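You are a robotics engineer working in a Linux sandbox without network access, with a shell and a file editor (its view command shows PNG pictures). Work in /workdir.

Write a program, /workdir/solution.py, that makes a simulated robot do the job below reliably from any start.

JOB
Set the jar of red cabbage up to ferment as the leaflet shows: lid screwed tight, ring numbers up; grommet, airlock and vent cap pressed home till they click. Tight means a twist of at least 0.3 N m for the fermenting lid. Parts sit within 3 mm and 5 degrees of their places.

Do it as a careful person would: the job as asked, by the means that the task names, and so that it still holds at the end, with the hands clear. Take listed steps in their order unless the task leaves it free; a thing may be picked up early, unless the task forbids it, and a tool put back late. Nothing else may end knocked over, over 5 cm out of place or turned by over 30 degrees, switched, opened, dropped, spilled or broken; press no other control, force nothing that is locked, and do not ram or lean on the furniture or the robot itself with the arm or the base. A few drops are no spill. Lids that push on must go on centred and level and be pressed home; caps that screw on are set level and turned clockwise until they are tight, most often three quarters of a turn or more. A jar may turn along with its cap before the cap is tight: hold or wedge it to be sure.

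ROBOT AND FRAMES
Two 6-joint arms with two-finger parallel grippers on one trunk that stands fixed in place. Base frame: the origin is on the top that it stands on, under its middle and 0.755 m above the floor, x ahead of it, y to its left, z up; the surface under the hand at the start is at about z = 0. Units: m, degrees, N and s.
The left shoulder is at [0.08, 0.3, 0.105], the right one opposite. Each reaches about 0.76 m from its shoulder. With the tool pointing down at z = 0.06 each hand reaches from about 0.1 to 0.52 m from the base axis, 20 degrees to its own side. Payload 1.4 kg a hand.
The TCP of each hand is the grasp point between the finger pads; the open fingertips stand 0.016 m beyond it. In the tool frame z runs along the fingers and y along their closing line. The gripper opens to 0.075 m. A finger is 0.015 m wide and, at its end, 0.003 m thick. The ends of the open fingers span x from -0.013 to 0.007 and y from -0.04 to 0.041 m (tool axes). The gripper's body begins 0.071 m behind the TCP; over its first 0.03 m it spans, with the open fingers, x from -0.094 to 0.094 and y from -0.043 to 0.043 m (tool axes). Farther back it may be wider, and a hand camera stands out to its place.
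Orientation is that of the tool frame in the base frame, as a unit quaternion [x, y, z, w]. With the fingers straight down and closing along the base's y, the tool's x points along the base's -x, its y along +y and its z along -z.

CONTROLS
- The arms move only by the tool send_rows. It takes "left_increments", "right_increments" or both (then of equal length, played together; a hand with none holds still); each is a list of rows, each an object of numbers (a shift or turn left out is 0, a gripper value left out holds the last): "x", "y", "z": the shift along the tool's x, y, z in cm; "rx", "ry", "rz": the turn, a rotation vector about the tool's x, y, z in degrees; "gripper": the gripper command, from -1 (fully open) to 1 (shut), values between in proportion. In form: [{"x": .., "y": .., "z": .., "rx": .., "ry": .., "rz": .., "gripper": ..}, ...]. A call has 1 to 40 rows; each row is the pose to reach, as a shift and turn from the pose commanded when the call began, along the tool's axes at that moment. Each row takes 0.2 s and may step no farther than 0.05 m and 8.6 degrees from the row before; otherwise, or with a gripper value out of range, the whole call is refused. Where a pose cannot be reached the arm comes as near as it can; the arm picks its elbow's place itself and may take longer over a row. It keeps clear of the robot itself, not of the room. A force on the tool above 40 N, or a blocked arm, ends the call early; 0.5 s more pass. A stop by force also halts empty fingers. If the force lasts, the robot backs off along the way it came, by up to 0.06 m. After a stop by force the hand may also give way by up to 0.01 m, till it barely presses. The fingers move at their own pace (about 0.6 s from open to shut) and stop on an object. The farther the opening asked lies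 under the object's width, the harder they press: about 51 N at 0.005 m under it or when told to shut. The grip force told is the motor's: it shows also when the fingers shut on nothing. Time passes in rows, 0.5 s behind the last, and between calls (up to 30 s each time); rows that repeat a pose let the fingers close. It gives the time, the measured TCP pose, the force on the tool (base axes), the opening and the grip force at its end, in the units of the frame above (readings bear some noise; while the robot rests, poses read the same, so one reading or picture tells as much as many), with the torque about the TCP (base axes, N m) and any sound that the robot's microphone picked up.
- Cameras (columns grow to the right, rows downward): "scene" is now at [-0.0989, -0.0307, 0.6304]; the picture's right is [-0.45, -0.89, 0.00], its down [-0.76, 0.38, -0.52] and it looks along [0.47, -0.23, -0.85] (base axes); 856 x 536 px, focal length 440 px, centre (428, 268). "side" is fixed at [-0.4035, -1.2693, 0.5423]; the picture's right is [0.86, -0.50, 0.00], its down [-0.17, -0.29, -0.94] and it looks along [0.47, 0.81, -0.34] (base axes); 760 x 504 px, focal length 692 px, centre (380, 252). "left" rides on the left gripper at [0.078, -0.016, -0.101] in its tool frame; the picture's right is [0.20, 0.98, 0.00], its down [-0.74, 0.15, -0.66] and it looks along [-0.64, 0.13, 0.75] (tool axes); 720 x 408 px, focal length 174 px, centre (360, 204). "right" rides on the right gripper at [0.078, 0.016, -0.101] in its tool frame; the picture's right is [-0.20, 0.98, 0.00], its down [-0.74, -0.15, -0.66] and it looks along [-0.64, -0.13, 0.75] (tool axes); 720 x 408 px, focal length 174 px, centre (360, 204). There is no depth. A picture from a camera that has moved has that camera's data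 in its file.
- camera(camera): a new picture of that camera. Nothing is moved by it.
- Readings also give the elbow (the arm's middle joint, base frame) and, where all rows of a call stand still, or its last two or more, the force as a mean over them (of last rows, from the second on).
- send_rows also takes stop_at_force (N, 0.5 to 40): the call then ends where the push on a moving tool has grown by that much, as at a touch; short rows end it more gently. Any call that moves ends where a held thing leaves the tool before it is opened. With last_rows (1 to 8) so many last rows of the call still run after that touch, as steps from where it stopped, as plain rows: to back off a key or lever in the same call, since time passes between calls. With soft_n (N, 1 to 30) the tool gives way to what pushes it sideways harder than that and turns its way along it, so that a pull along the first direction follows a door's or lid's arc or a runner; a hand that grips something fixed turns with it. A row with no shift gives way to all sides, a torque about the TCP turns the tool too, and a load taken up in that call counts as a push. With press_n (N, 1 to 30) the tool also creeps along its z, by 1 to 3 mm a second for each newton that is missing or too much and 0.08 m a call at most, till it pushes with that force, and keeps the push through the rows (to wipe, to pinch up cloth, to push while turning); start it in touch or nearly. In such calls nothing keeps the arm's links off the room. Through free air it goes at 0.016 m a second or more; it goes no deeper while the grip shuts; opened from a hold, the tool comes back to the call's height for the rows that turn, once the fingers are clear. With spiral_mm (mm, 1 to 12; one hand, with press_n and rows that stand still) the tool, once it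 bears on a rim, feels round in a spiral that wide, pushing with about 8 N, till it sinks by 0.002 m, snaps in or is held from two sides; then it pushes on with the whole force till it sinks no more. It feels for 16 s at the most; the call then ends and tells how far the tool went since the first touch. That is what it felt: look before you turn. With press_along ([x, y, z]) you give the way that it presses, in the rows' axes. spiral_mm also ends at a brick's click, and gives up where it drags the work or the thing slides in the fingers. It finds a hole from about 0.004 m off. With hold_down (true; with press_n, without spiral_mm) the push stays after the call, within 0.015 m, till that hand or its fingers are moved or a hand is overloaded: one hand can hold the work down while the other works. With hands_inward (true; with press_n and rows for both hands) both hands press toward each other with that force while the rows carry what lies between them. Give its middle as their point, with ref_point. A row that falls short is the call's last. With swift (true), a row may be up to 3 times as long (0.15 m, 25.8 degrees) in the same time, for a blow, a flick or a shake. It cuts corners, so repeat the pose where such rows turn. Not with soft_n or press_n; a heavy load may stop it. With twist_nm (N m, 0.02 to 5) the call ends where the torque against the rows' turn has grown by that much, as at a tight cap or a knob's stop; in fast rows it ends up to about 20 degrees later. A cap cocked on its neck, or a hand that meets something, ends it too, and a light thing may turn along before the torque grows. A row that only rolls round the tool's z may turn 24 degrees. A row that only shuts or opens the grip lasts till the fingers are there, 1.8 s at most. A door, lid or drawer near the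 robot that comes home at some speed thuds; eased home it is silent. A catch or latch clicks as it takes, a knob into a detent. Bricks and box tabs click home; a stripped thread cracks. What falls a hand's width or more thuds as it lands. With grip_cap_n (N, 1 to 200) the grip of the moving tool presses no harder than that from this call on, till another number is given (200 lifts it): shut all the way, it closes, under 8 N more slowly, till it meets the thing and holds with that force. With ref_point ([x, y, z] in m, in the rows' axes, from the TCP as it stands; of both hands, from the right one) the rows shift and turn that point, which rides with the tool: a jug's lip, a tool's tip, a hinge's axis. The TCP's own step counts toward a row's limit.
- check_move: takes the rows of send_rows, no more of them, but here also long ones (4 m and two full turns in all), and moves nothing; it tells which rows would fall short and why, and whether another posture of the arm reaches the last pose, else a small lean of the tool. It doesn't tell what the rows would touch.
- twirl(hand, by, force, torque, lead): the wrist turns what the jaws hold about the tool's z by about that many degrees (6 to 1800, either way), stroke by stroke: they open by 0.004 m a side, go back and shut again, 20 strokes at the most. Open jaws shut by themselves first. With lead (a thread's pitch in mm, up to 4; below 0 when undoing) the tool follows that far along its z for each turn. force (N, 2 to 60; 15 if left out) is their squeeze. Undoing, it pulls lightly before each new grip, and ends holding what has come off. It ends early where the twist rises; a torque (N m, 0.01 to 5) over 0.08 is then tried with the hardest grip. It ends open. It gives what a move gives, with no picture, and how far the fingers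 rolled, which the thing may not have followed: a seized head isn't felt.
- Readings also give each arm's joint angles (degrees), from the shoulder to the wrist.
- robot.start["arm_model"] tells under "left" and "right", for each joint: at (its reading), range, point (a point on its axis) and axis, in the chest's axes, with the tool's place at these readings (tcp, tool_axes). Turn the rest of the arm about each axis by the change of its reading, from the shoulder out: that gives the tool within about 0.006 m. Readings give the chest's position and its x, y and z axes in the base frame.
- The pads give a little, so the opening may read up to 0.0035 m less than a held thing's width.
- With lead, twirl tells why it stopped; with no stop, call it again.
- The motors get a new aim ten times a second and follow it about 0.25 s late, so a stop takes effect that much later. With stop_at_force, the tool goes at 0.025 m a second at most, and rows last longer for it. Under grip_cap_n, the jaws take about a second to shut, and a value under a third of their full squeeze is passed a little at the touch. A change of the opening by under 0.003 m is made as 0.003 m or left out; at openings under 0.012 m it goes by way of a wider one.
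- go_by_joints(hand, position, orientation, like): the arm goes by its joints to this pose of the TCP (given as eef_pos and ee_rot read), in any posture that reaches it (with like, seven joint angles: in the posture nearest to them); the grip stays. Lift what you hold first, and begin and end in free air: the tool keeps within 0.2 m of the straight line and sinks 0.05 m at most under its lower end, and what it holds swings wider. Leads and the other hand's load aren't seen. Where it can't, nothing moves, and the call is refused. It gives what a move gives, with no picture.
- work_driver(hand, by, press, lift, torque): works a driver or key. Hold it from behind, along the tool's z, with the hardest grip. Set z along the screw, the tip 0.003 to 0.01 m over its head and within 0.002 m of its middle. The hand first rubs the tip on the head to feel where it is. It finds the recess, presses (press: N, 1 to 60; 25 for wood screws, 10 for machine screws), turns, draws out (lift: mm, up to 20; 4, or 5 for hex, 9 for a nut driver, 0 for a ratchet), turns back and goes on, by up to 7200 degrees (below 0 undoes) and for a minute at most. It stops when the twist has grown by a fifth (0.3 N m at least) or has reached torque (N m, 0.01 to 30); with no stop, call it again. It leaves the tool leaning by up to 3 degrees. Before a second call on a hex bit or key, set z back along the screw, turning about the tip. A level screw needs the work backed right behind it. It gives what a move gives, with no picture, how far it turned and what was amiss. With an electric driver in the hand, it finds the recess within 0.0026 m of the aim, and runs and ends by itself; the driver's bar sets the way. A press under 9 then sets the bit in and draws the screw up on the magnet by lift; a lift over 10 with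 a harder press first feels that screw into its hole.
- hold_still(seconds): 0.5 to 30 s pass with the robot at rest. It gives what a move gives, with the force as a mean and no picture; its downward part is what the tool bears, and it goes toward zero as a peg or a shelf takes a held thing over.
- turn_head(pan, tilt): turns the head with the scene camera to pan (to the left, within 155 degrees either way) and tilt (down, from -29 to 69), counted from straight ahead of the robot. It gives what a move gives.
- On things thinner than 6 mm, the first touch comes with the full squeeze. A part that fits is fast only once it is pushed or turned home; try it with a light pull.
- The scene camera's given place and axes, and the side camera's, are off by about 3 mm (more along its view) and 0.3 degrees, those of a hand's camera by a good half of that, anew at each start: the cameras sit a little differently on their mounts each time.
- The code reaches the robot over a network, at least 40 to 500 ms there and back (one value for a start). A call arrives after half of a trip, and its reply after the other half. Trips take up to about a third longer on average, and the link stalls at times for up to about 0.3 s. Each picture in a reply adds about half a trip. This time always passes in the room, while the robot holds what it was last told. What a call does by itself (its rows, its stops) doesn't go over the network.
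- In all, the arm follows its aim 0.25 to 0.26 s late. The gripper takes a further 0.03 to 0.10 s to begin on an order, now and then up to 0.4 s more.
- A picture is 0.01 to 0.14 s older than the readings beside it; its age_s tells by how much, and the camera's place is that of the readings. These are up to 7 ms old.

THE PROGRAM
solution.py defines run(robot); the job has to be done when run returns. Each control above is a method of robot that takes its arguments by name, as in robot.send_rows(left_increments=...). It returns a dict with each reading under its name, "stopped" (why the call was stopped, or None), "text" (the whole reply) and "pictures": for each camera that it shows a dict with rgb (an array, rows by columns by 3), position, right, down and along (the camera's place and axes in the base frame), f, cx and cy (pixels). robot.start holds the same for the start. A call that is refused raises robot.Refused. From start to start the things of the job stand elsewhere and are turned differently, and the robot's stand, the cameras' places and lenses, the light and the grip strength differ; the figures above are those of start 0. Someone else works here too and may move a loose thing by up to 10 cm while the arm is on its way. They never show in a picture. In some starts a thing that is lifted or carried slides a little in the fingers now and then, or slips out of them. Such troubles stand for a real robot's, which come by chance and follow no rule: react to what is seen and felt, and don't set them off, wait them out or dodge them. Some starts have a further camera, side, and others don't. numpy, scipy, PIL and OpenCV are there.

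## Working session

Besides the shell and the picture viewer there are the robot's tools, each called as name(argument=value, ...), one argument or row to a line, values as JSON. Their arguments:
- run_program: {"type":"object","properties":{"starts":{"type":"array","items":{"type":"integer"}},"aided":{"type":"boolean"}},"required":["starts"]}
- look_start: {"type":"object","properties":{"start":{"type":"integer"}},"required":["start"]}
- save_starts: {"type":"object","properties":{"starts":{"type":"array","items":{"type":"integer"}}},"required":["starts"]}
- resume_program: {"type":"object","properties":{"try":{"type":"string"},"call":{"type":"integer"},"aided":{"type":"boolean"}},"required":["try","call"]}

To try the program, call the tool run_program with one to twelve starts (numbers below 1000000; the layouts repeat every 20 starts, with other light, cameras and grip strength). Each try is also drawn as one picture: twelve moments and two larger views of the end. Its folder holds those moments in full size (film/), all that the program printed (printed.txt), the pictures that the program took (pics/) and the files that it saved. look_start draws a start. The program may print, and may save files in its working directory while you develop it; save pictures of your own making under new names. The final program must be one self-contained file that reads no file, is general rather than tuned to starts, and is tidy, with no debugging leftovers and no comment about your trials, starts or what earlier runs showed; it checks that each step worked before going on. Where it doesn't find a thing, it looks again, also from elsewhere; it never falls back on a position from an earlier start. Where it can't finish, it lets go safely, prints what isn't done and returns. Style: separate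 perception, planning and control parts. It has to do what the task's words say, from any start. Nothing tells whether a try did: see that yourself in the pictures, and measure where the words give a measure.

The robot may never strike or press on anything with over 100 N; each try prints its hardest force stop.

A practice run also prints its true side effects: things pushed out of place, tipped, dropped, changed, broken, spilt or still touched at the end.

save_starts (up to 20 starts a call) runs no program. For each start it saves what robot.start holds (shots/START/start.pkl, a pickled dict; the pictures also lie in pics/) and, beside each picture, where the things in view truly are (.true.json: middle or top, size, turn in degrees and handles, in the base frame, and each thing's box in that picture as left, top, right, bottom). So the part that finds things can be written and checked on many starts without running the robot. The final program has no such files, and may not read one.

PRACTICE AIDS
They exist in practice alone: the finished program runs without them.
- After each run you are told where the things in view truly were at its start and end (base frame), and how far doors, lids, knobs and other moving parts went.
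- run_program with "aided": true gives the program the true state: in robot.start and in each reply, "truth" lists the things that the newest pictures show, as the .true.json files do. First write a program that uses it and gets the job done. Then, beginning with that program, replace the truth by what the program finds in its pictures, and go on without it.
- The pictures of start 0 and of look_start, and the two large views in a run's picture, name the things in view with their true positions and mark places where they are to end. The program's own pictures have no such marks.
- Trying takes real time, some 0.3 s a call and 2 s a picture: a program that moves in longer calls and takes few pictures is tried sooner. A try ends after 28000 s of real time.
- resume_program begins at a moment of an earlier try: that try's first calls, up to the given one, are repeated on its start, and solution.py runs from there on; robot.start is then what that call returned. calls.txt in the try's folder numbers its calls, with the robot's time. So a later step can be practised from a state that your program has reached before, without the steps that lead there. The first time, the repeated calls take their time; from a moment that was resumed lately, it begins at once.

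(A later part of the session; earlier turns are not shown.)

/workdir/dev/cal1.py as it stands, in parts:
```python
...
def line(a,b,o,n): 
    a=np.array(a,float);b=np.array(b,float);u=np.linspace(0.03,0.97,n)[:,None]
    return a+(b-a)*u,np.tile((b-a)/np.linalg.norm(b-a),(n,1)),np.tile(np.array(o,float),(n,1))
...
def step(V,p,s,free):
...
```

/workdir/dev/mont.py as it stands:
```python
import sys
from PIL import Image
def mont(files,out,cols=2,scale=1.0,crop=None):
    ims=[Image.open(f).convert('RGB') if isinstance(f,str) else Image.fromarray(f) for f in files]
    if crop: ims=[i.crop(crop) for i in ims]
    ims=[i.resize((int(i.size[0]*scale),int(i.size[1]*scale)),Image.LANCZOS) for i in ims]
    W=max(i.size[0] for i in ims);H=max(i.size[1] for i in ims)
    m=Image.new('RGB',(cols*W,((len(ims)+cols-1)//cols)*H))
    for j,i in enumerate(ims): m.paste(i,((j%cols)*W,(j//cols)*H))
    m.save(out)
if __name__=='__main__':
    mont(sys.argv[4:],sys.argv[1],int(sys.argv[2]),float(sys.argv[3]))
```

View /workdir/v/a.png

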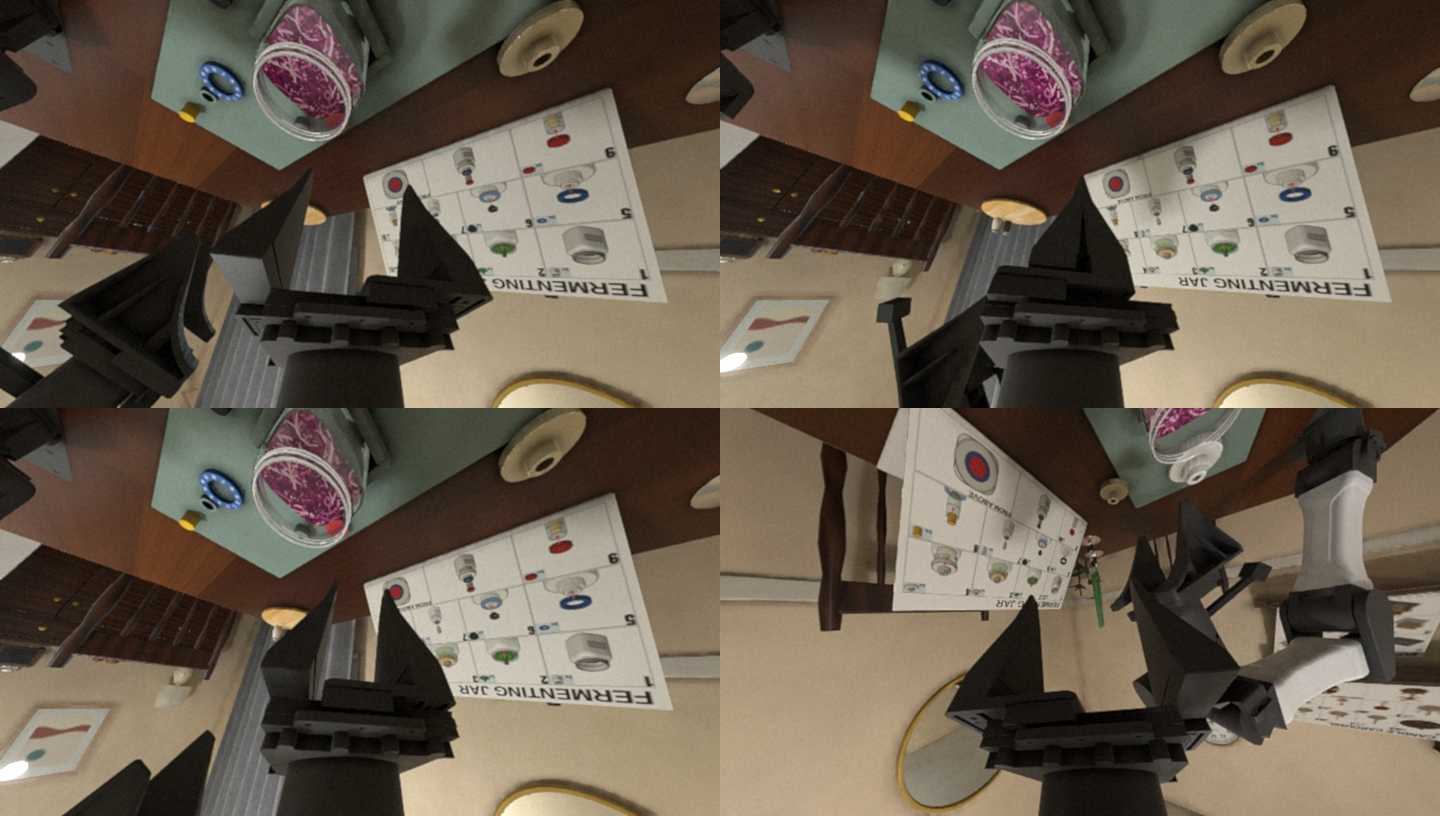

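```bash
cd /workdir; ls -la --time-style=full-iso runs/005_start1 runs/005_start3 | head -30; ls --time-style=full-iso -l runs/005_start1/pics | sed -n '2p;$p'; ls --time-style=full-iso -l runs/005_start3/pics | sed -n '2p;$p'; tail -3 runs/005_start1/calls.txt; python3 -c "
import pickle,numpy as np
np.set_printoptions(linewidth=200,precision=4,suppress=True)
d=pickle.load(open('shots/1/start.pkl','rb'))
for h in ('left','right'):
  m=d['arm_model'][h]
  for k in m: print(h,k,m[k])
print({k:v for k,v in d['pictures']['left'].items() if k!='rgb'})
print([k for k in d])
"
```

```text
runs/005_start1:
total 39176
drwxr-xr-x  4 agent agent     4096 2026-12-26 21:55:21.832684736 +0000 .
drwxr-xr-x 10 agent agent     4096 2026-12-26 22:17:33.016733390 +0000 ..
-rw-r--r--  1 agent agent     3465 1970-01-01 00:00:00.000000000 +0000 calls.txt
drwxr-xr-x  2 agent agent     4096 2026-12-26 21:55:21.816684736 +0000 film
-rw-r--r--  1 agent agent  1437075 1970-01-01 00:00:00.000000000 +0000 film.png
-rw-r--r--  1 agent agent 38641289 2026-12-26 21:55:10.068684306 +0000 log.pkl
drwxr-xr-x  2 agent agent     4096 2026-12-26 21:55:09.989137917 +0000 pics
-rw-r--r--  1 agent agent     5284 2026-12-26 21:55:04.524684104 +0000 printed.txt
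-rw-r--r--  1 agent agent     5884 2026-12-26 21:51:23.415294132 +0000 solution.py

runs/005_start3:
total 39280
drwxr-xr-x  4 agent agent     4096 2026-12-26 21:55:26.944684923 +0000 .
drwxr-xr-x 10 agent agent     4096 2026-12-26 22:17:33.016733390 +0000 ..
-rw-r--r--  1 agent agent     3468 1970-01-01 00:00:00.000000000 +0000 calls.txt
drwxr-xr-x  2 agent agent     4096 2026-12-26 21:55:26.928684923 +0000 film
-rw-r--r--  1 agent agent  1541926 1970-01-01 00:00:00.000000000 +0000 film.png
-rw-r--r--  1 agent agent 38640783 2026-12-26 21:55:15.072684489 +0000 log.pkl
drwxr-xr-x  2 agent agent     4096 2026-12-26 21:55:15.048223515 +0000 pics
-rw-r--r--  1 agent agent     5270 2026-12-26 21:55:09.632684290 +0000 printed.txt
-rw-r--r--  1 agent agent     5884 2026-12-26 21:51:24.671399627 +0000 solution.py
-rw-r--r-- 1 agent agent    197 1970-01-01 00:00:00.000000000 +0000 000_left.json
-rw-r--r-- 1 agent agent 703983 1970-01-01 00:00:00.000000000 +0000 202_scene.png
-rw-r--r-- 1 agent agent    196 1970-01-01 00:00:00.000000000 +0000 000_left.json
-rw-r--r-- 1 agent agent 688746 1970-01-01 00:00:00.000000000 +0000 202_scene.png
171 198.4 s send_rows
172 201.2 s send_rows
173 201.4 s camera
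left at [0.49, 24.77, 0.0, 75.3, 80.35, 89.6, 0.57]
left range [[-148.0, 173.0], [-88.0, 118.0], [0.0, 0.0], [2.0, 175.0], [-88.0, 88.0], [2.0, 178.0], [-118.0, 118.0]]
left point [[0.06, 0.3, -0.0409], [0.08, 0.2998, 0.0], [0.08, 0.2998, 0.0], [0.1906, 0.2989, 0.2397], [0.4423, 0.2967, 0.256], [0.4813, 0.2964, 0.1817], [0.4415, 0.2965, 0.1467]]
left axis [[0.0, 0.0, -1.0], [0.0085, 1.0, 0.0], [0.0, 0.0, 0.0], [0.0085, 1.0, 0.0], [0.0085, 1.0, 0.0], [0.9999, -0.0085, -0.0074], [0.0075, 0.0069, 0.9999]]
left slides [False, False, False, False, False, False, False]
left tcp [0.3965, 0.2955, 0.016]
left tool_axes [[-1.0, -0.0014, 0.0075], [-0.0015, 1.0, -0.0069], [-0.0075, -0.0069, -0.9999]]
right at [0.46, 25.49, 0.0, 73.54, 81.98, 89.54, 0.52]
right range [[-148.0, 173.0], [-88.0, 118.0], [0.0, 0.0], [2.0, 175.0], [-88.0, 88.0], [2.0, 178.0], [-118.0, 118.0]]
right point [[0.06, -0.3, -0.0409], [0.08, -0.2998, 0.0], [0.08, -0.2998, 0.0], [0.1936, -0.2989, 0.2383], [0.445, -0.2969, 0.2591], [0.4832, -0.2966, 0.1844], [0.4431, -0.2966, 0.1498]]
right axis [[0.0, 0.0, 1.0], [-0.008, 1.0, 0.0], [0.0, 0.0, 0.0], [-0.008, 1.0, 0.0], [-0.008, 1.0, 0.0], [-0.9998, -0.008, 0.0177], [-0.0178, 0.0079, -0.9998]]
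right slides [False, False, False, False, False, False, False]
right tcp [0.3967, -0.2956, 0.0196]
right tool_axes [[-0.9998, 0.001, 0.0178], [0.0012, 1.0, 0.0078], [-0.0178, 0.0079, -0.9998]]
{'position': array([0.3198, 0.28  , 0.2229]), 'right': array([-0.2061,  0.9785, -0.0051]), 'down': array([0.7426, 0.1598, 0.6503]), 'along': array([ 0.6372,  0.1303, -0.7596]), 'f': 173.8, 'cx': 360.0, 'cy': 204.0, 'age_s': 0.036}
['stopped', 'text', 'clock', 'left_eef_pos', 'left_ee_rot', 'left_wrist_force', 'left_moment', 'left_grip_width', 'left_grasp_force', 'left_joint angles', 'left_elbow', 'right_eef_pos', 'right_ee_rot', 'right_wrist_force', 'right_moment', 'right_grip_width', 'right_grasp_force', 'right_joint angles', 'right_elbow', 'chest position', 'chest axes', 'head pan, tilt', 'pictures', 'arm_model']
```

```bash
cd /workdir; python3 -c "
import pickle,sys,numpy as np,cv2
sys.path.insert(0,'dev')
from mont import mont
L=pickle.load(open('runs/008_start9/log.pkl','rb'))
ims=[]
for i in (0,8):
    im=L[i]['pic']['rgb'].astype(float)/255
    im=(im**0.5*255).astype(np.uint8)[150:408,180:520]
    im=cv2.resize(im,None,fx=3,fy=3,interpolation=cv2.INTER_CUBIC)
    for x in range(200,520,20): cv2.line(im,((x-180)*3,0),((x-180)*3,8),(255,255,0)); cv2.putText(im,str(x),((x-180)*3-12,20),0,0.4,(255,255,0))
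    for y in range(160,408,20): cv2.line(im,(0,(y-150)*3),(8,(y-150)*3),(255,255,0)); cv2.putText(im,str(y),(10,(y-150)*3+4),0,0.4,(255,255,0))
    ims.append(im); print(L[i]['last']['left_grip_width'],L[i]['pic']['f'])
mont(ims,'v/a.png',2)
"; cat dev/t3.py; python3 dev/cal2.py 2>&1 | grep -E "mismatch|1, 1, 1, 0"
```

```text
0.0751 173.8
0.037 173.8
import sys; sys.path.insert(0,'dev')
from vis0 import *
from mont import mont
d=pickle.load(open('shots/4/start.pkl','rb')); v=View(d['pictures']['scene']); c=np.array([0.3,0.03,0])
print('leaflet',v.onz([[293,177],[483,178]],0.004)-c,v.onz([[270,15],[494,17]],0.265)-c)
print('board',v.onz([[259,226],[574,229],[228,337],[599,342]],0.012)-c)
L=pickle.load(open('runs/005_start1/log.pkl','rb')); v=View(L[42]['pic']); c=np.array([0.3,-0.07,0])
f=lambda x,y,x0,y0:[x0-110+x/3-.5,y0-75+y/3-.5]
print('holder top',v.onz([f(223,310,450,255),f(434,300,450,255),f(211,156,450,255),f(248,300,450,255),f(413,291,450,255)],0.038)-c)
print('holder foot',v.onz([f(227,343,450,255),f(431,330,450,255)],0.012)-c)
print('rim',v.onz([f(245,118,450,255),f(411,114,450,255),f(328,53,450,255),f(328,183,450,255)],0.137)-c)
for z in(0.028,0.032,0.036): print('sock1',z,v.onz([f(523,133,450,255),f(499,133,450,255),f(547,133,450,255)],z)-c)
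print('sock1 foot',v.onz([f(519,172,450,255)],0.012)-c)
for z in(0.02,0.024): print('sock2',z,v.onz([f(980-660,253,580,275),f(958-660,253,580,275),f(1002-660,253,580,275)],z)-c)
print('sock2 foot',v.onz([f(975-660,278,580,275)],0.012)-c)
# colour of things in all starts
import json
names=['press plate','stoneware weight','day counter ring','airlock float','fermenting lid','grommet','airlock','vent cap']
rows=[]
for n in names:
    ims=[]
    for s in range(20):
        t=[t for t in json.load(open(f'shots/{s}/pics/000_scene.true.json'))['things'] if t['name']==n]
        d=pickle.load(open(f'shots/{s}/start.pkl','rb')); v=View(d['pictures']['scene'])
        if not t: ims.append(np.zeros((80,80,3),np.uint8)); continue
        u=v.proj(np.array(t[0]['centre']))
        ims.append(cv2.resize(cv2.getRectSubPix(d['pictures']['scene']['rgb'],(50,50),tuple(u)),(80,80),interpolation=cv2.INTER_CUBIC))
    rows+=ims
mont(rows,'v/a.png',20)
005_start1 right 25 fk mismatch 0.68 [ 0.0782  0.0168 -0.1016] [-0.2214 -0.2725  0.7261  0.5912]
  (1, 1, 1, 0) off [-0.18  0.3   0.92 -1.51 -0.65 -0.66] mount [-2.2 -1.8 -1.4] [0.13 0.01 0.08] comp [ 0.   0.3 -2.   3.8  5.9  1.2] base [-3.4  0.6 -0.6] [-0.09 -1.05 -0.03] gain  rms [0.38 0.68 0.83] [0.07 0.1  0.16]
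005_start1 left 12 fk mismatch 0.56 [ 0.0775 -0.0161 -0.1013] [-0.2723 -0.221   0.5913  0.7262]
  (1, 1, 1, 0) off [-0.24  0.2   1.   -0.47 -0.5   2.3 ] mount [2.  2.  1.4] [ 0.13  0.09 -0.02] comp [ 0.   0.4 -0.8  2.6  5.1  1.3] base [ 1.3  0.9 -0.9] [ 0.17 -1.17  0.04] gain  rms [0.62 0.72 0.42] [0.1  0.06 0.16]
005_start3 right 25 fk mismatch 0.56 [ 0.0786  0.0159 -0.1016] [-0.2208 -0.2713  0.7268  0.591 ]
  (1, 1, 1, 0) off [-0.65 -0.15 -3.18  4.91 -0.22 -1.97] mount [ 3.8  3.4 -3.6] [-0.04 -0.59 -0.66] comp [  0.    2.2   7.4  -5.6   2.9 -16.4] base [16.   4.9 -9.8] [ 0.41 -0.31 -0.1 ] gain  rms [0.83 0.8  2.36] [0.15 0.4  0.18]
005_start3 left 10 fk mismatch 0.63 [ 0.0776 -0.016  -0.1011] [-0.2718 -0.2217  0.591   0.7265]
  (1, 1, 1, 0) off [ 0.11  0.29  0.93  0.54  0.12 -7.28] mount [-1.9 -0.3  1.5] [0.06 0.06 0.16] comp [ 0.   0.8 -1.4  4.   4.3  1.7] base [ 5.8 -5.   0.6] [ 0.02 -1.06 -0.02] gain  rms [0.48 0.38 0.35] [0.07 0.07 0.14]
```

View /workdir/v/a.png

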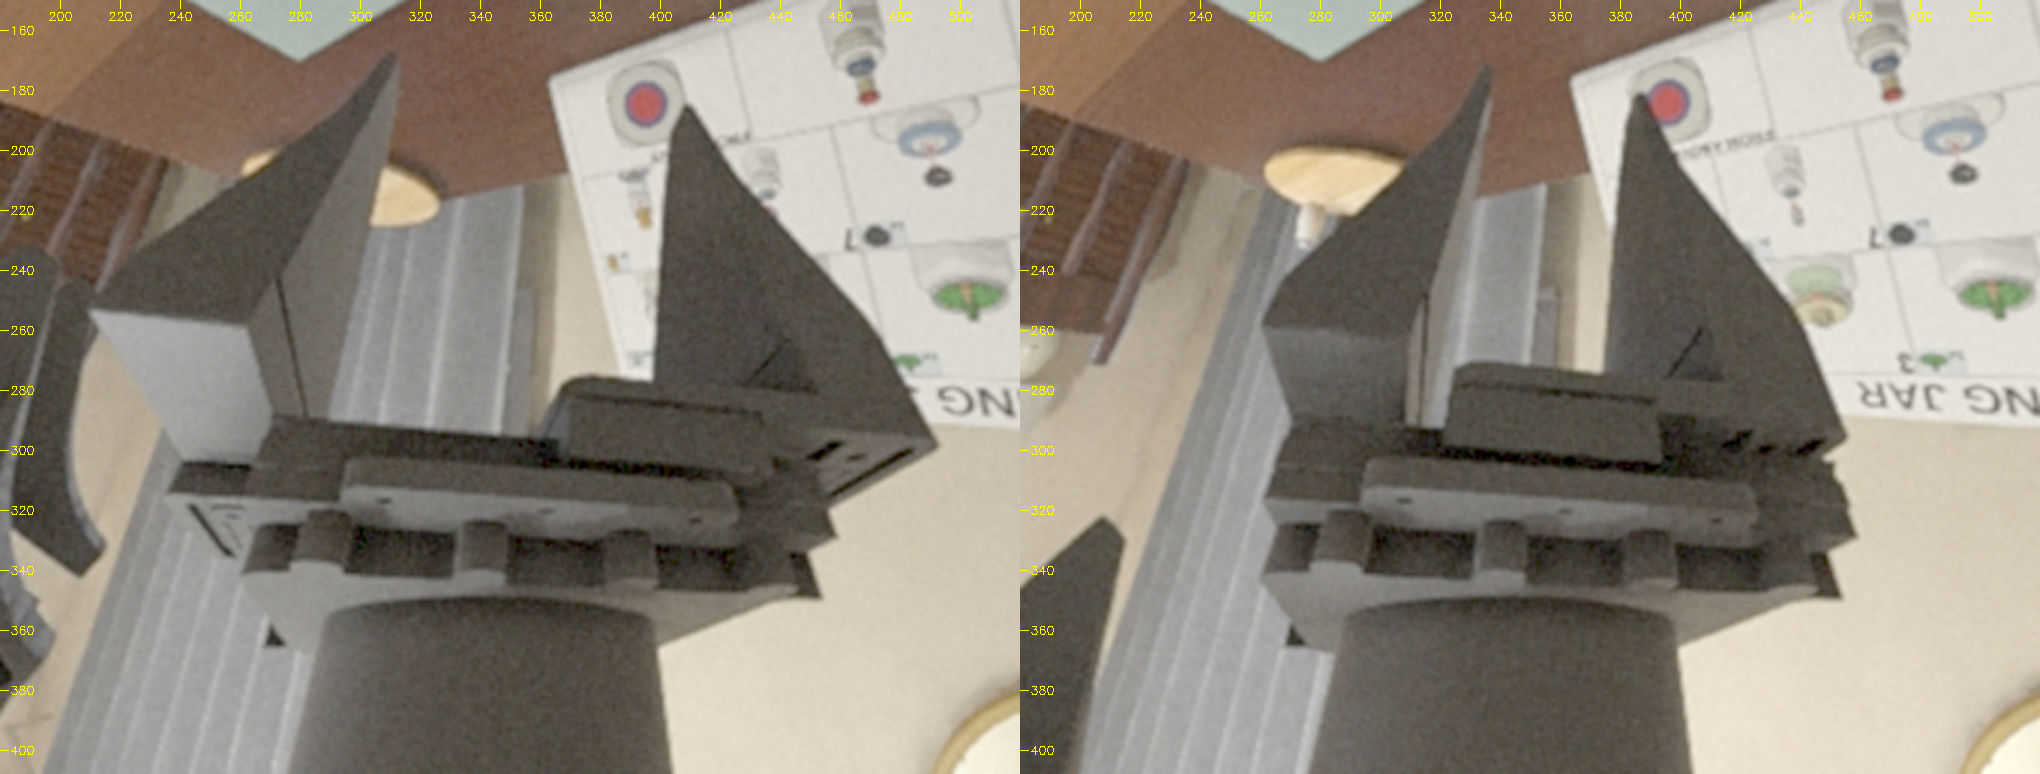

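```bash
cd /workdir; cat > dev/t4.py <<'E'
import sys; sys.path.insert(0,'dev')
from vis0 import *
c=np.array([0.0776,-0.016,-0.1012]); R=Rot.from_quat([-0.272,-0.221,0.591,0.7264]).as_matrix(); f=173.8
def ray(u,v): return R@np.array([(u-360)/f,(v-204)/f,1])
def tri(a,b,s):
    d1,d2=ray(*a),ray(*b); c1=c-[0,s*.03755,0]; c2=c-[0,s*.0185,0]
    t=np.linalg.lstsq(np.c_[d1,-d2],c2-c1,rcond=None)[0]; return np.round((c1+d1*t[0])*1000,1)
def ony(a,y): d=ray(*a); return np.round((c+d*(y-c[1])/d[1])*1000,1)
print('Ltip',tri((311,167),(336,171.5),-1),'outer',tri((210,253.5),(260,257),-1),'inner',tri((262,258.5),(311,262),-1),'kink',tri((288,195),(320,199),-1))
print('Rtip',tri((409,184.5),(387,180.5),1),'outer',tri((492.5,298),(455,296),1),'mid',tri((467,255),(435,250),1))
print('R back',[ony(p,.03755) for p in((404,192),(402,215),(400,250),(398,277))])
print('R front inner',[ony(p,.03755) for p in((408,187),(425,225),(442,260),(451,280))])
print('L back',[ony(p,-.03755) for p in((313,171),(305,215),(297,255),(290,288))])
print('L front inner',[ony(p,-.03755) for p in((310,172),(290,210),(273,241),(262,258))])
E
python3 dev/t4.py
```

```text
Ltip [ 5.9 -1.5 16.9] outer [  5.  -25.5 -61.2] inner [  9.3  -4.  -63.3] kink [  5.4  -7.8 -18.5]
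Rtip [ 5.2  3.1 18.1] outer [  7.1  23.  -69.5] mid [  7.8  20.8 -47.8]
R back [array([-0.3, 37.6, 14.1]), array([-12.6,  37.5,  -0.8]), array([-28.4,  37.6, -23.5]), array([-40.4,  37.6, -39.1])]
R front inner [array([ 6.9, 37.6, 11.4]), array([  9.9,  37.6, -31.5]), array([ 12.5,  37.5, -56.2]), array([ 13.1,  37.6, -66.2])]
L back [array([  2.5, -37.6,  17.3]), array([-20.2, -37.6,  -8.7]), array([-36.7, -37.6, -32.4]), array([-47.5, -37.6, -50.6])]
L front inner [array([  8.3, -37.6,   6. ]), array([ 14.2, -37.6, -39.4]), array([ 17.5, -37.6, -60.2]), array([ 20.2, -37.6, -69.2])]
```

```bash
cd /workdir; df -h . | tail -1; mkdir -p src; cat > src/p0_geometry.py <<'E'
"""Sets a jar of red cabbage up to ferment, in the order of its leaflet.

The file has five parts: geometry, models (of the things and the robot), perception, planning
and control. The job itself is put together from them at the end.

Lengths are in metres and angles in radians, except in tables marked mm. The world frame has its
origin on the table under the middle of the board, x across the board and z up.
"""
import cv2
import numpy as np
from scipy.spatial import ConvexHull
from scipy.spatial.transform import Rotation

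# ======================================================================================
# Geometry
# ======================================================================================

MM = 1e-3
DEG = np.pi / 180
UP = np.array([0.0, 0.0, 1.0])
X, Y, Z = 0, 1, 2


def norm(v):
    return np.linalg.norm(v, axis=-1)


def unit(v):
    return v / (norm(v)[..., None] + 1e-12)


def dot(a, b):
    return (a * b).sum(-1)


def angle_between(a, b):
    return np.arccos(np.clip(dot(unit(a), unit(b)), -1, 1))


def pose(place=(0, 0, 0), axes=np.eye(3)):
    """4 x 4 pose(s) from a place and a rotation matrix."""
    place, axes = np.asarray(place, float), np.asarray(axes, float)
    out = np.zeros(np.broadcast_shapes(place.shape[:-1], axes.shape[:-2]) + (4, 4))
    out[..., :3, :3], out[..., :3, 3], out[..., 3, 3] = axes, place, 1
    return out


def turn(axis, angle):
    """Pose(s) of a turn about the X, Y or Z axis."""
    i, j = (axis + 1) % 3, (axis + 2) % 3
    out = np.zeros(np.shape(angle) + (4, 4))
    out[..., axis, axis] = out[..., 3, 3] = 1
    out[..., i, i] = out[..., j, j] = np.cos(angle)
    out[..., j, i] = np.sin(angle)
    out[..., i, j] = -out[..., j, i]
    return out


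def inverse(T):
    axes = np.swapaxes(T[..., :3, :3], -1, -2)
    return pose(-(axes @ T[..., :3, 3:])[..., 0], axes)


def apply(T, points):
    """Points (n x 3) carried by one pose or by each of many."""
    return np.asarray(points, float) @ np.swapaxes(T[..., :3, :3], -1, -2) + T[..., None, :3, 3]


def spin(vector):
    """Rotation matrix of a rotation vector."""
    return cv2.Rodrigues(np.asarray(vector, float))[0]


def spin_vector(axes):
    return Rotation.from_matrix(axes).as_rotvec()


def nudged(T, step):
    """A pose shifted by step[:3] and turned about its own origin by step[3:], in world axes."""
    return pose(T[:3, 3] + step[:3], spin(step[3:]) @ T[:3, :3])


def difference(A, B):
    """The step that nudges pose B to pose A."""
    return np.r_[A[:3, 3] - B[:3, 3], spin_vector(A[:3, :3] @ B[:3, :3].T)]


def along_axis(place, axis):
    """A pose whose z is the given axis and whose y is level."""
    axis = unit(np.asarray(axis, float))
    side = np.cross(UP, axis)
    side = unit(side) if norm(side) > 1e-6 else np.array([0.0, 1.0, 0.0])
    return pose(place, np.c_[np.cross(side, axis), side, axis])


def grid(*values):
    """Every combination of the values, as one flat array for each."""
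    return [a.ravel() for a in np.meshgrid(*values, indexing="ij")]


def robust_weight(residual, scale):
    return 1 / (1 + (residual / scale) ** 2) ** 2


class Block:
    """A convex body, kept as its corners and the planes that bound it."""

    def __init__(self, corners, planes=None):
        self.corners = np.asarray(corners, float)
        if planes is None:
            planes = np.unique(np.round(ConvexHull(self.corners).equations, 6), axis=0)
        self.planes = planes

    @classmethod
    def box(cls, xs, ys, zs):
        """From its spans in mm."""
        return cls(np.transpose(grid(xs, ys, zs)) * MM)

    @classmethod
    def drum(cls, x, y, radius, zs):
        """An upright cylinder, in mm."""
        around, z = grid(np.arange(10) * np.pi / 5, zs)
        return cls(np.c_[x + radius * np.cos(around), y + radius * np.sin(around), z] * MM)

    def moved(self, T):
        return Block(apply(T, self.corners), self.planes @ inverse(T))

    def distance(self, points):
        """How far points lie outside; near the corners it errs on the short side."""
        return (points @ self.planes[:, :3].T + self.planes[:, 3]).max(-1)

    def hides(self, eye, points):
        """Which points lie behind the body as seen from the eye."""
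        height = self.planes[:, :3] @ eye + self.planes[:, 3]
        rate = (points - eye) @ self.planes[:, :3].T
        crossing = -height / np.where(np.abs(rate) < 1e-12, 1e-12, rate)
        enter = np.where(rate < 0, crossing, 0).max(-1)
        leave = np.where(rate < 0, 1, crossing).min(-1)
        return enter < leave
E
cat > src/p2_robot.py <<'E'


# ======================================================================================
# Models: the robot
# ======================================================================================

SIDES = ("left", "right")
JOINT_AXES = (Z, Y, Y, Y, Z, X)
FULL_OPENING = 75 * MM

# One finger in the tool frame, with its pad on y = 0 (mm).
FINGER = np.array([(7, 0, 17), (0, 0, 17), (7, 3, 17), (0, 3, 17), (10, 0, -68), (8, 25, -66),
                   (7.5, 21, -47), (-62, 0, -68), (-55, 20, -68)]) * MM
FINGERS = {sign: Block(FINGER * (1, sign, 1)) for sign in (-1, 1)}
HAND_BODY = [Block.box((-84, -2), (-54, 54), (-102, -64)), Block.drum(-44, 0, 33, (-200, -100))]
HAND_CAMERA = [Block.box((60, 96), (-34, 34), (-122, -88)), Block.box((-20, 70), (-22, 22), (-150, -112))]
ARM_LINKS = {0: Block.drum(0, 0, 55, (-105, 40)),
             1: Block.box((-30, 295), (-42, 42), (-36, 36)),
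             2: Block.box((-30, 285), (-40, 40), (-30, 75)),
             3: Block.box((-30, 105), (-40, 40), (-55, 55))}


class Arm:
    """Kinematics of one arm as its motors tell them, in the robot's base frame.

    The joints are a turn about the vertical, three about parallel level axes, a sideways swing
    and a roll. Their angles count from the arm stretched out along x.
    """

    def __init__(self, model, chest):
        live = [i for i, axis in enumerate(model["axis"]) if any(axis)]
        point = np.array(model["point"])[live] + chest
        axis = unit(np.array(model["axis"])[live])
        at = np.array(model["at"])[live] * DEG
        wrist = point[4] + axis[4] * dot(point[5] - point[4], axis[4])
        self.start_pose = pose(np.array(model["tcp"]) + chest,
                               Rotation.from_matrix(np.transpose(model["tool_axes"])).as_matrix())
        self.foot = np.r_[point[0, :2], point[1, 2]]
        heading = np.arctan2(-axis[1, 0], axis[1, 1])
        spans = np.diff([self.foot, point[1], point[2], point[3], wrist], axis=0) @ turn(Z, heading)[:3, :3]
        pitch = np.arctan2(-spans[1:, 2], spans[1:, 0])
        self.links = np.r_[0, np.hypot(spans[:, 0], spans[:, 2]), 0]
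        self.tool = np.eye(4)
        swing = np.arcsin(dot(self.start_pose[:3, 2], axis[1]))
        q = np.r_[heading, pitch[0], np.diff(pitch), swing, 0]
        sign = np.sign([dot(frame[:3, k], a) for frame, k, a in zip(self.chain(q), JOINT_AXES, axis)])
        q[5] = sign[5] * at[5]
        self.tool = inverse(self.chain(q)[-1]) @ self.start_pose
        ends = (np.array(model["range"])[live] * DEG - at[:, None]) * sign[:, None] + q[:, None]
        self.low, self.high = ends.min(1), ends.max(1)

    def chain(self, q):
        """The frames of the six links and of the tool."""
        frames = [pose(self.foot)]
        for i, axis in enumerate(JOINT_AXES):
            joint = turn(axis, q[..., i])
            joint[..., 0, 3] = self.links[i]
            frames.append(frames[-1] @ joint)
        return frames[1:] + [frames[-1] @ self.tool]

    def forward(self, q):
        return self.chain(q)[-1]

    def joints_for(self, T):
        """Joint angles (elbow up) for tool pose(s); NaN where the arm is too short."""
        wrist = T @ inverse(self.tool)
        offset = wrist[..., :3, 3] - self.foot
        heading = np.arctan2(offset[..., 1], offset[..., 0])
        axes = turn(Z, -heading) @ wrist
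        swing = np.arcsin(np.clip(axes[..., 1, 0], -1, 1))
        pitch = np.arctan2(-axes[..., 2, 0], axes[..., 0, 0])
        rest = turn(Z, -swing) @ turn(Y, -pitch) @ axes
        _, shoulder, upper, fore, last, _ = self.links
        out = norm(offset[..., :2]) - shoulder - last * np.cos(pitch)
        down = -offset[..., 2] - last * np.sin(pitch)
        bend = (out ** 2 + down ** 2 - upper ** 2 - fore ** 2) / (2 * upper * fore)
        elbow = np.arccos(np.where(np.abs(bend) < 1, bend, np.nan))
        lift = np.arctan2(down, out) - np.arctan2(fore * np.sin(elbow), upper + fore * np.cos(elbow))
        return np.stack([heading, lift, elbow, pitch - lift - elbow, swing,
                         np.arctan2(rest[..., 2, 1], rest[..., 1, 1])], -1)

    def margin(self, q):
        """The angle left to the nearest joint limit."""
        return np.nan_to_num(np.minimum(q - self.low, self.high - q).min(-1), nan=-1.0)

    @staticmethod
    def jacobian(frames, point):
        """Shift of a point that rides with the tool, and the tool's turn, for each joint's turn."""
        axes = np.stack([f[..., :3, k] for f, k in zip(frames, JOINT_AXES)], -2)
        levers = point[..., None, :] - np.stack([f[..., :3, 3] for f in frames[:6]], -2)
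        return np.swapaxes(np.concatenate([np.cross(axes, levers), axes], -1), -1, -2)


class HeadModel:
    """Where the scene camera truly is, given where it is said to be."""

    def __init__(self, base):
        self.base = base
        self.state = np.zeros(6)
        self.cov = np.diag(np.repeat([4 * MM, 0.4 * DEG], 3) ** 2)

    def expect(self, told):
        self.cov += np.diag(np.repeat([0.5 * MM, 0.1 * DEG], 3) ** 2)
        return told

    def camera(self, told, state):
        """The camera's world pose and its derivative by the state."""
        T = self.base @ told
        return T @ nudged(np.eye(4), state), np.kron(np.eye(2), T[:3, :3])


class ArmModel:
    """Where an arm truly is, given its readings. Every picture of its camera refines the state:
    offsets of the joints, their sag under gravity, their play, and the poses of foot and camera."""

    OFFSET, SAG, PLAY, FOOT, MOUNT = (slice(i, i + 6) for i in range(0, 30, 6))
    PLAY_SPREAD = np.array([0.15, 0.06, 0.06, 0.12, 0.12, 0.15]) * DEG

    def __init__(self, arm, base, told_camera):
        self.arm, self.base = arm, base
        self.mount = inverse(arm.start_pose) @ told_camera
        self.seen_at = arm.joints_for(arm.start_pose)
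        self.state = np.zeros(30)
        self.state[self.OFFSET] = np.array([0, 0.25, 0.9, 0, 0, 0]) * DEG
        self.state[self.SAG] = np.array([0, 0.5, -1.2, 3.5, 4.5, 1.5]) * DEG
        self.state[self.FOOT] = (0, 0, 0, 0, -1 * DEG, 0)
        self.cov = np.diag(np.r_[np.array([0.7, 0.7, 0.7, 3, 1.5, 4]) * DEG,
                                 np.array([0.1, 1, 1, 1.5, 1.5, 1.5]) * DEG, self.PLAY_SPREAD,
                                 np.array([6, 6, 3]) * MM, np.array([0.4, 0.5, 0.5]) * DEG,
                                 np.array([1.7, 1.7, 2.5]) * MM, [0.2 * DEG] * 3] ** 2)

    def lever(self, q):
        frames = self.arm.chain(q)
        return -self.arm.jacobian(frames, frames[-1][..., :3, 3])[..., 2, :]

    def bend(self, q, state):
        return state[self.OFFSET] + state[self.PLAY] + state[self.SAG] * self.lever(q)

    def stand(self, state):
        foot = pose(self.arm.foot)
        return self.base @ nudged(foot, state[self.FOOT]) @ inverse(foot)

    def chain(self, q, state=None):
        """World frames of the links and the tool at these readings."""
        state = self.state if state is None else state
        stand = self.stand(state)
        return [stand @ frame for frame in self.arm.chain(q + self.bend(q, state))]

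    def tool(self, q):
        return self.chain(q)[-1]

    def joints_for(self, T):
        """The readings at which the tool has the given world pose(s)."""
        true = self.arm.joints_for(inverse(self.stand(self.state)) @ T)
        return true - self.bend(true - self.bend(true, self.state), self.state)

    def lens(self, state=None):
        """The camera's pose in the tool frame."""
        return self.mount @ nudged(np.eye(4), (self.state if state is None else state)[self.MOUNT])

    def expect(self, told):
        """Readings for a new picture. The play of the joints that have moved is unknown again."""
        q = self.arm.joints_for(told @ inverse(self.mount))
        kept = np.ones(30)
        kept[self.PLAY] = np.exp(-np.abs(q - self.seen_at) / (np.array([1, 8, 8, 8, 8, 8]) * DEG) - 0.03)
        self.state *= kept
        self.cov *= np.outer(kept, kept)
        self.cov[self.PLAY, self.PLAY] += np.diag((1 - kept[self.PLAY] ** 2) * self.PLAY_SPREAD ** 2)
        self.seen_at = q
        return q

    def camera(self, q, state):
        """The camera's world pose and its derivative by the state."""
        frames = self.chain(q, state)
        T = frames[-1] @ self.lens(state)
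        by_joint = self.arm.jacobian(frames, T[:3, 3])
        by_foot = np.eye(6)
        by_foot[:3, 3:] = np.cross(T[:3, 3] - frames[0][:3, 3], np.eye(3))
        return T, np.hstack([by_joint, by_joint * self.lever(q), by_joint,
                             by_foot @ np.kron(np.eye(2), self.base[:3, :3]), np.kron(np.eye(2), T[:3, :3])])

    def blocks(self, q, opening, with_camera=True):
        """The arm's bodies in the world."""
        frames = self.chain(q)
        hand = [finger.moved(pose((0, sign * opening / 2, 0))) for sign, finger in FINGERS.items()] + HAND_BODY
        hand += HAND_CAMERA if with_camera else []
        return [b.moved(frames[-1]) for b in hand] + [b.moved(frames[i]) for i, b in ARM_LINKS.items()]
E
cat > dev/t5.py <<'E'
import pickle
exec(open('src/p0_geometry.py').read()+open('src/p2_robot.py').read())
np.set_printoptions(linewidth=200,precision=3,suppress=True)
st=pickle.load(open('shots/1/start.pkl','rb'))
L=pickle.load(open('runs/005_start1/log.pkl','rb'))
def told(p): return pose(p['position'],Rotation.from_matrix(np.c_[p['right'],p['down'],p['along']]).as_matrix())
for h in SIDES:
    a=Arm(st['arm_model'][h],np.array(st['chest position']))
    print(a.links,a.low/DEG,a.high/DEG,a.tool)
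    m=ArmModel(a,np.eye(4),told(st['pictures'][h])); print(m.mount[:3,3])
    D=[]
    for e in L:
        l=e['last']; T=pose(l[h+'_eef_pos'],Rotation.from_quat(l[h+'_ee_rot']).as_matrix())
        q=a.joints_for(T); assert np.abs(a.forward(q)-T).max()<1e-6
        D.append(np.r_[q/DEG,np.array(l[h+'_joint angles'])[[0,1,3,4,5,6]]])
    D=np.array(D); s=np.sign([np.corrcoef(D[:,i],D[:,6+i])[0,1] for i in range(6)]); d=D[:,:6]-s*D[:,6:]; print(s,d.mean(0),d.std(0))
    T,A=m.camera(q,m.state); An=np.array([difference(m.camera(q,m.state+1e-6*e)[0],T)/1e-6 for e in np.eye(30)]).T; print(np.abs(A-An).max())
    print(difference(m.tool(m.joints_for(T@inverse(m.lens()))),m.tool(q))*1000)
E
python3 dev/t5.py
```

```text
/dev/vda        252G  1.7G   80G   3% /
[0.    0.02  0.264 0.252 0.074 0.   ] [-172.997 -178.     -11.775  -74.229  -87.999 -118.   ] [148.003  28.    161.225 101.771  88.001 118.   ] [[-0.    -0.     1.     0.166]
 [ 0.     1.     0.    -0.   ]
 [-1.     0.    -0.    -0.044]
 [ 0.     0.     0.     1.   ]]
[ 0.077 -0.016 -0.101]
[-1.  1.  1.  1.  1. -1.] [ -0.002 -89.957 -13.834  13.822 -90.039   0.007] [0.022 0.039 0.06  0.064 0.045 0.041]
0.008726424713638119
[-0.001 -0.     0.    -0.     0.002 -0.   ]
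[0.    0.02  0.264 0.252 0.074 0.   ] [-148.002 -178.002  -11.758  -74.265  -88.002 -118.   ] [172.998  27.998 161.242 101.735  87.998 118.   ] [[-0.001  0.     1.     0.166]
 [-0.     1.    -0.    -0.   ]
 [-1.    -0.    -0.001 -0.044]
 [ 0.     0.     0.     1.   ]]
[ 0.079  0.016 -0.101]
[ 1.  1.  1.  1. -1.  1.] [  0.005 -89.967 -13.809  13.748  90.007   0.002] [0.046 0.071 0.074 0.073 0.061 0.056]
0.008726424742282121
[-0.001  0.     0.     0.001  0.002  0.   ]
```

```bash
cd /workdir; cat > dev/t5.py <<'E'
import pickle
exec(open('src/p0_geometry.py').read()+open('src/p2_robot.py').read())
np.set_printoptions(linewidth=200,precision=3,suppress=True)
def told(p): return pose(p['position'],Rotation.from_matrix(np.c_[p['right'],p['down'],p['along']]).as_matrix())
def rd(l,h): return pose(l[h+'_eef_pos'],Rotation.from_quat(l[h+'_ee_rot']).as_matrix())
def six(M): return np.r_[M[:3,3]*1000,spin_vector(M[:3,:3])/DEG]
for h in SIDES:
    A=[];B=[]
    for s in range(20):
        st=pickle.load(open(f'shots/{s}/start.pkl','rb')); a=Arm(st['arm_model'][h],np.array(st['chest position']))
        A.append(six(inverse(a.start_pose)@told(st['pictures'][h])));B.append(six(inverse(rd(st,h))@told(st['pictures'][h])))
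    print(h,np.mean(A,0),np.std(A,0));print(h,np.mean(B,0),np.std(B,0))
    for r in('005_start1','005_start3'):
        C=np.array([six(inverse(rd(e['last'],h))@told(e['pic'])) for e in pickle.load(open(f'runs/{r}/log.pkl','rb')) if e['cam']==h]); print(C.mean(0),C.std(0))
print([ (pickle.load(open(f'shots/{s}/start.pkl','rb'))['chest position']) for s in range(5)])
E
python3 dev/t5.py
```

```text
left [  77.682  -16.05  -101.13   -34.349  -27.951   74.694] [0.145 0.203 0.208 0.056 0.06  0.06 ]
left [  77.668  -16.062 -101.183  -34.345  -27.944   74.719] [0.201 0.219 0.153 0.084 0.072 0.074]
[  77.523  -16.14  -101.055  -34.41   -27.904   74.637] [0.238 0.211 0.135 0.042 0.069 0.053]
[  77.602  -16.003 -101.084  -34.291  -27.992   74.703] [0.22  0.138 0.165 0.076 0.085 0.045]
right [  77.423   15.835 -100.93   -29.5    -36.232   96.815] [0.826 0.753 0.186 0.055 0.062 0.059]
right [  77.411   15.858 -100.92   -29.509  -36.246   96.803] [0.851 0.737 0.15  0.073 0.088 0.055]
[  78.711   16.235 -101.553  -29.592  -36.182   96.755] [0.254 0.594 0.21  0.091 0.064 0.047]
[  78.425   15.518 -101.43   -29.466  -36.238   96.855] [0.3   0.35  0.246 0.063 0.047 0.044]
[[0.0001, -0.0001, 0.1051], [-0.0001, -0.0, 0.105], [0.0, -0.0002, 0.1049], [0.0002, 0.0, 0.1052], [0.0001, 0.0002, 0.1048]]
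```

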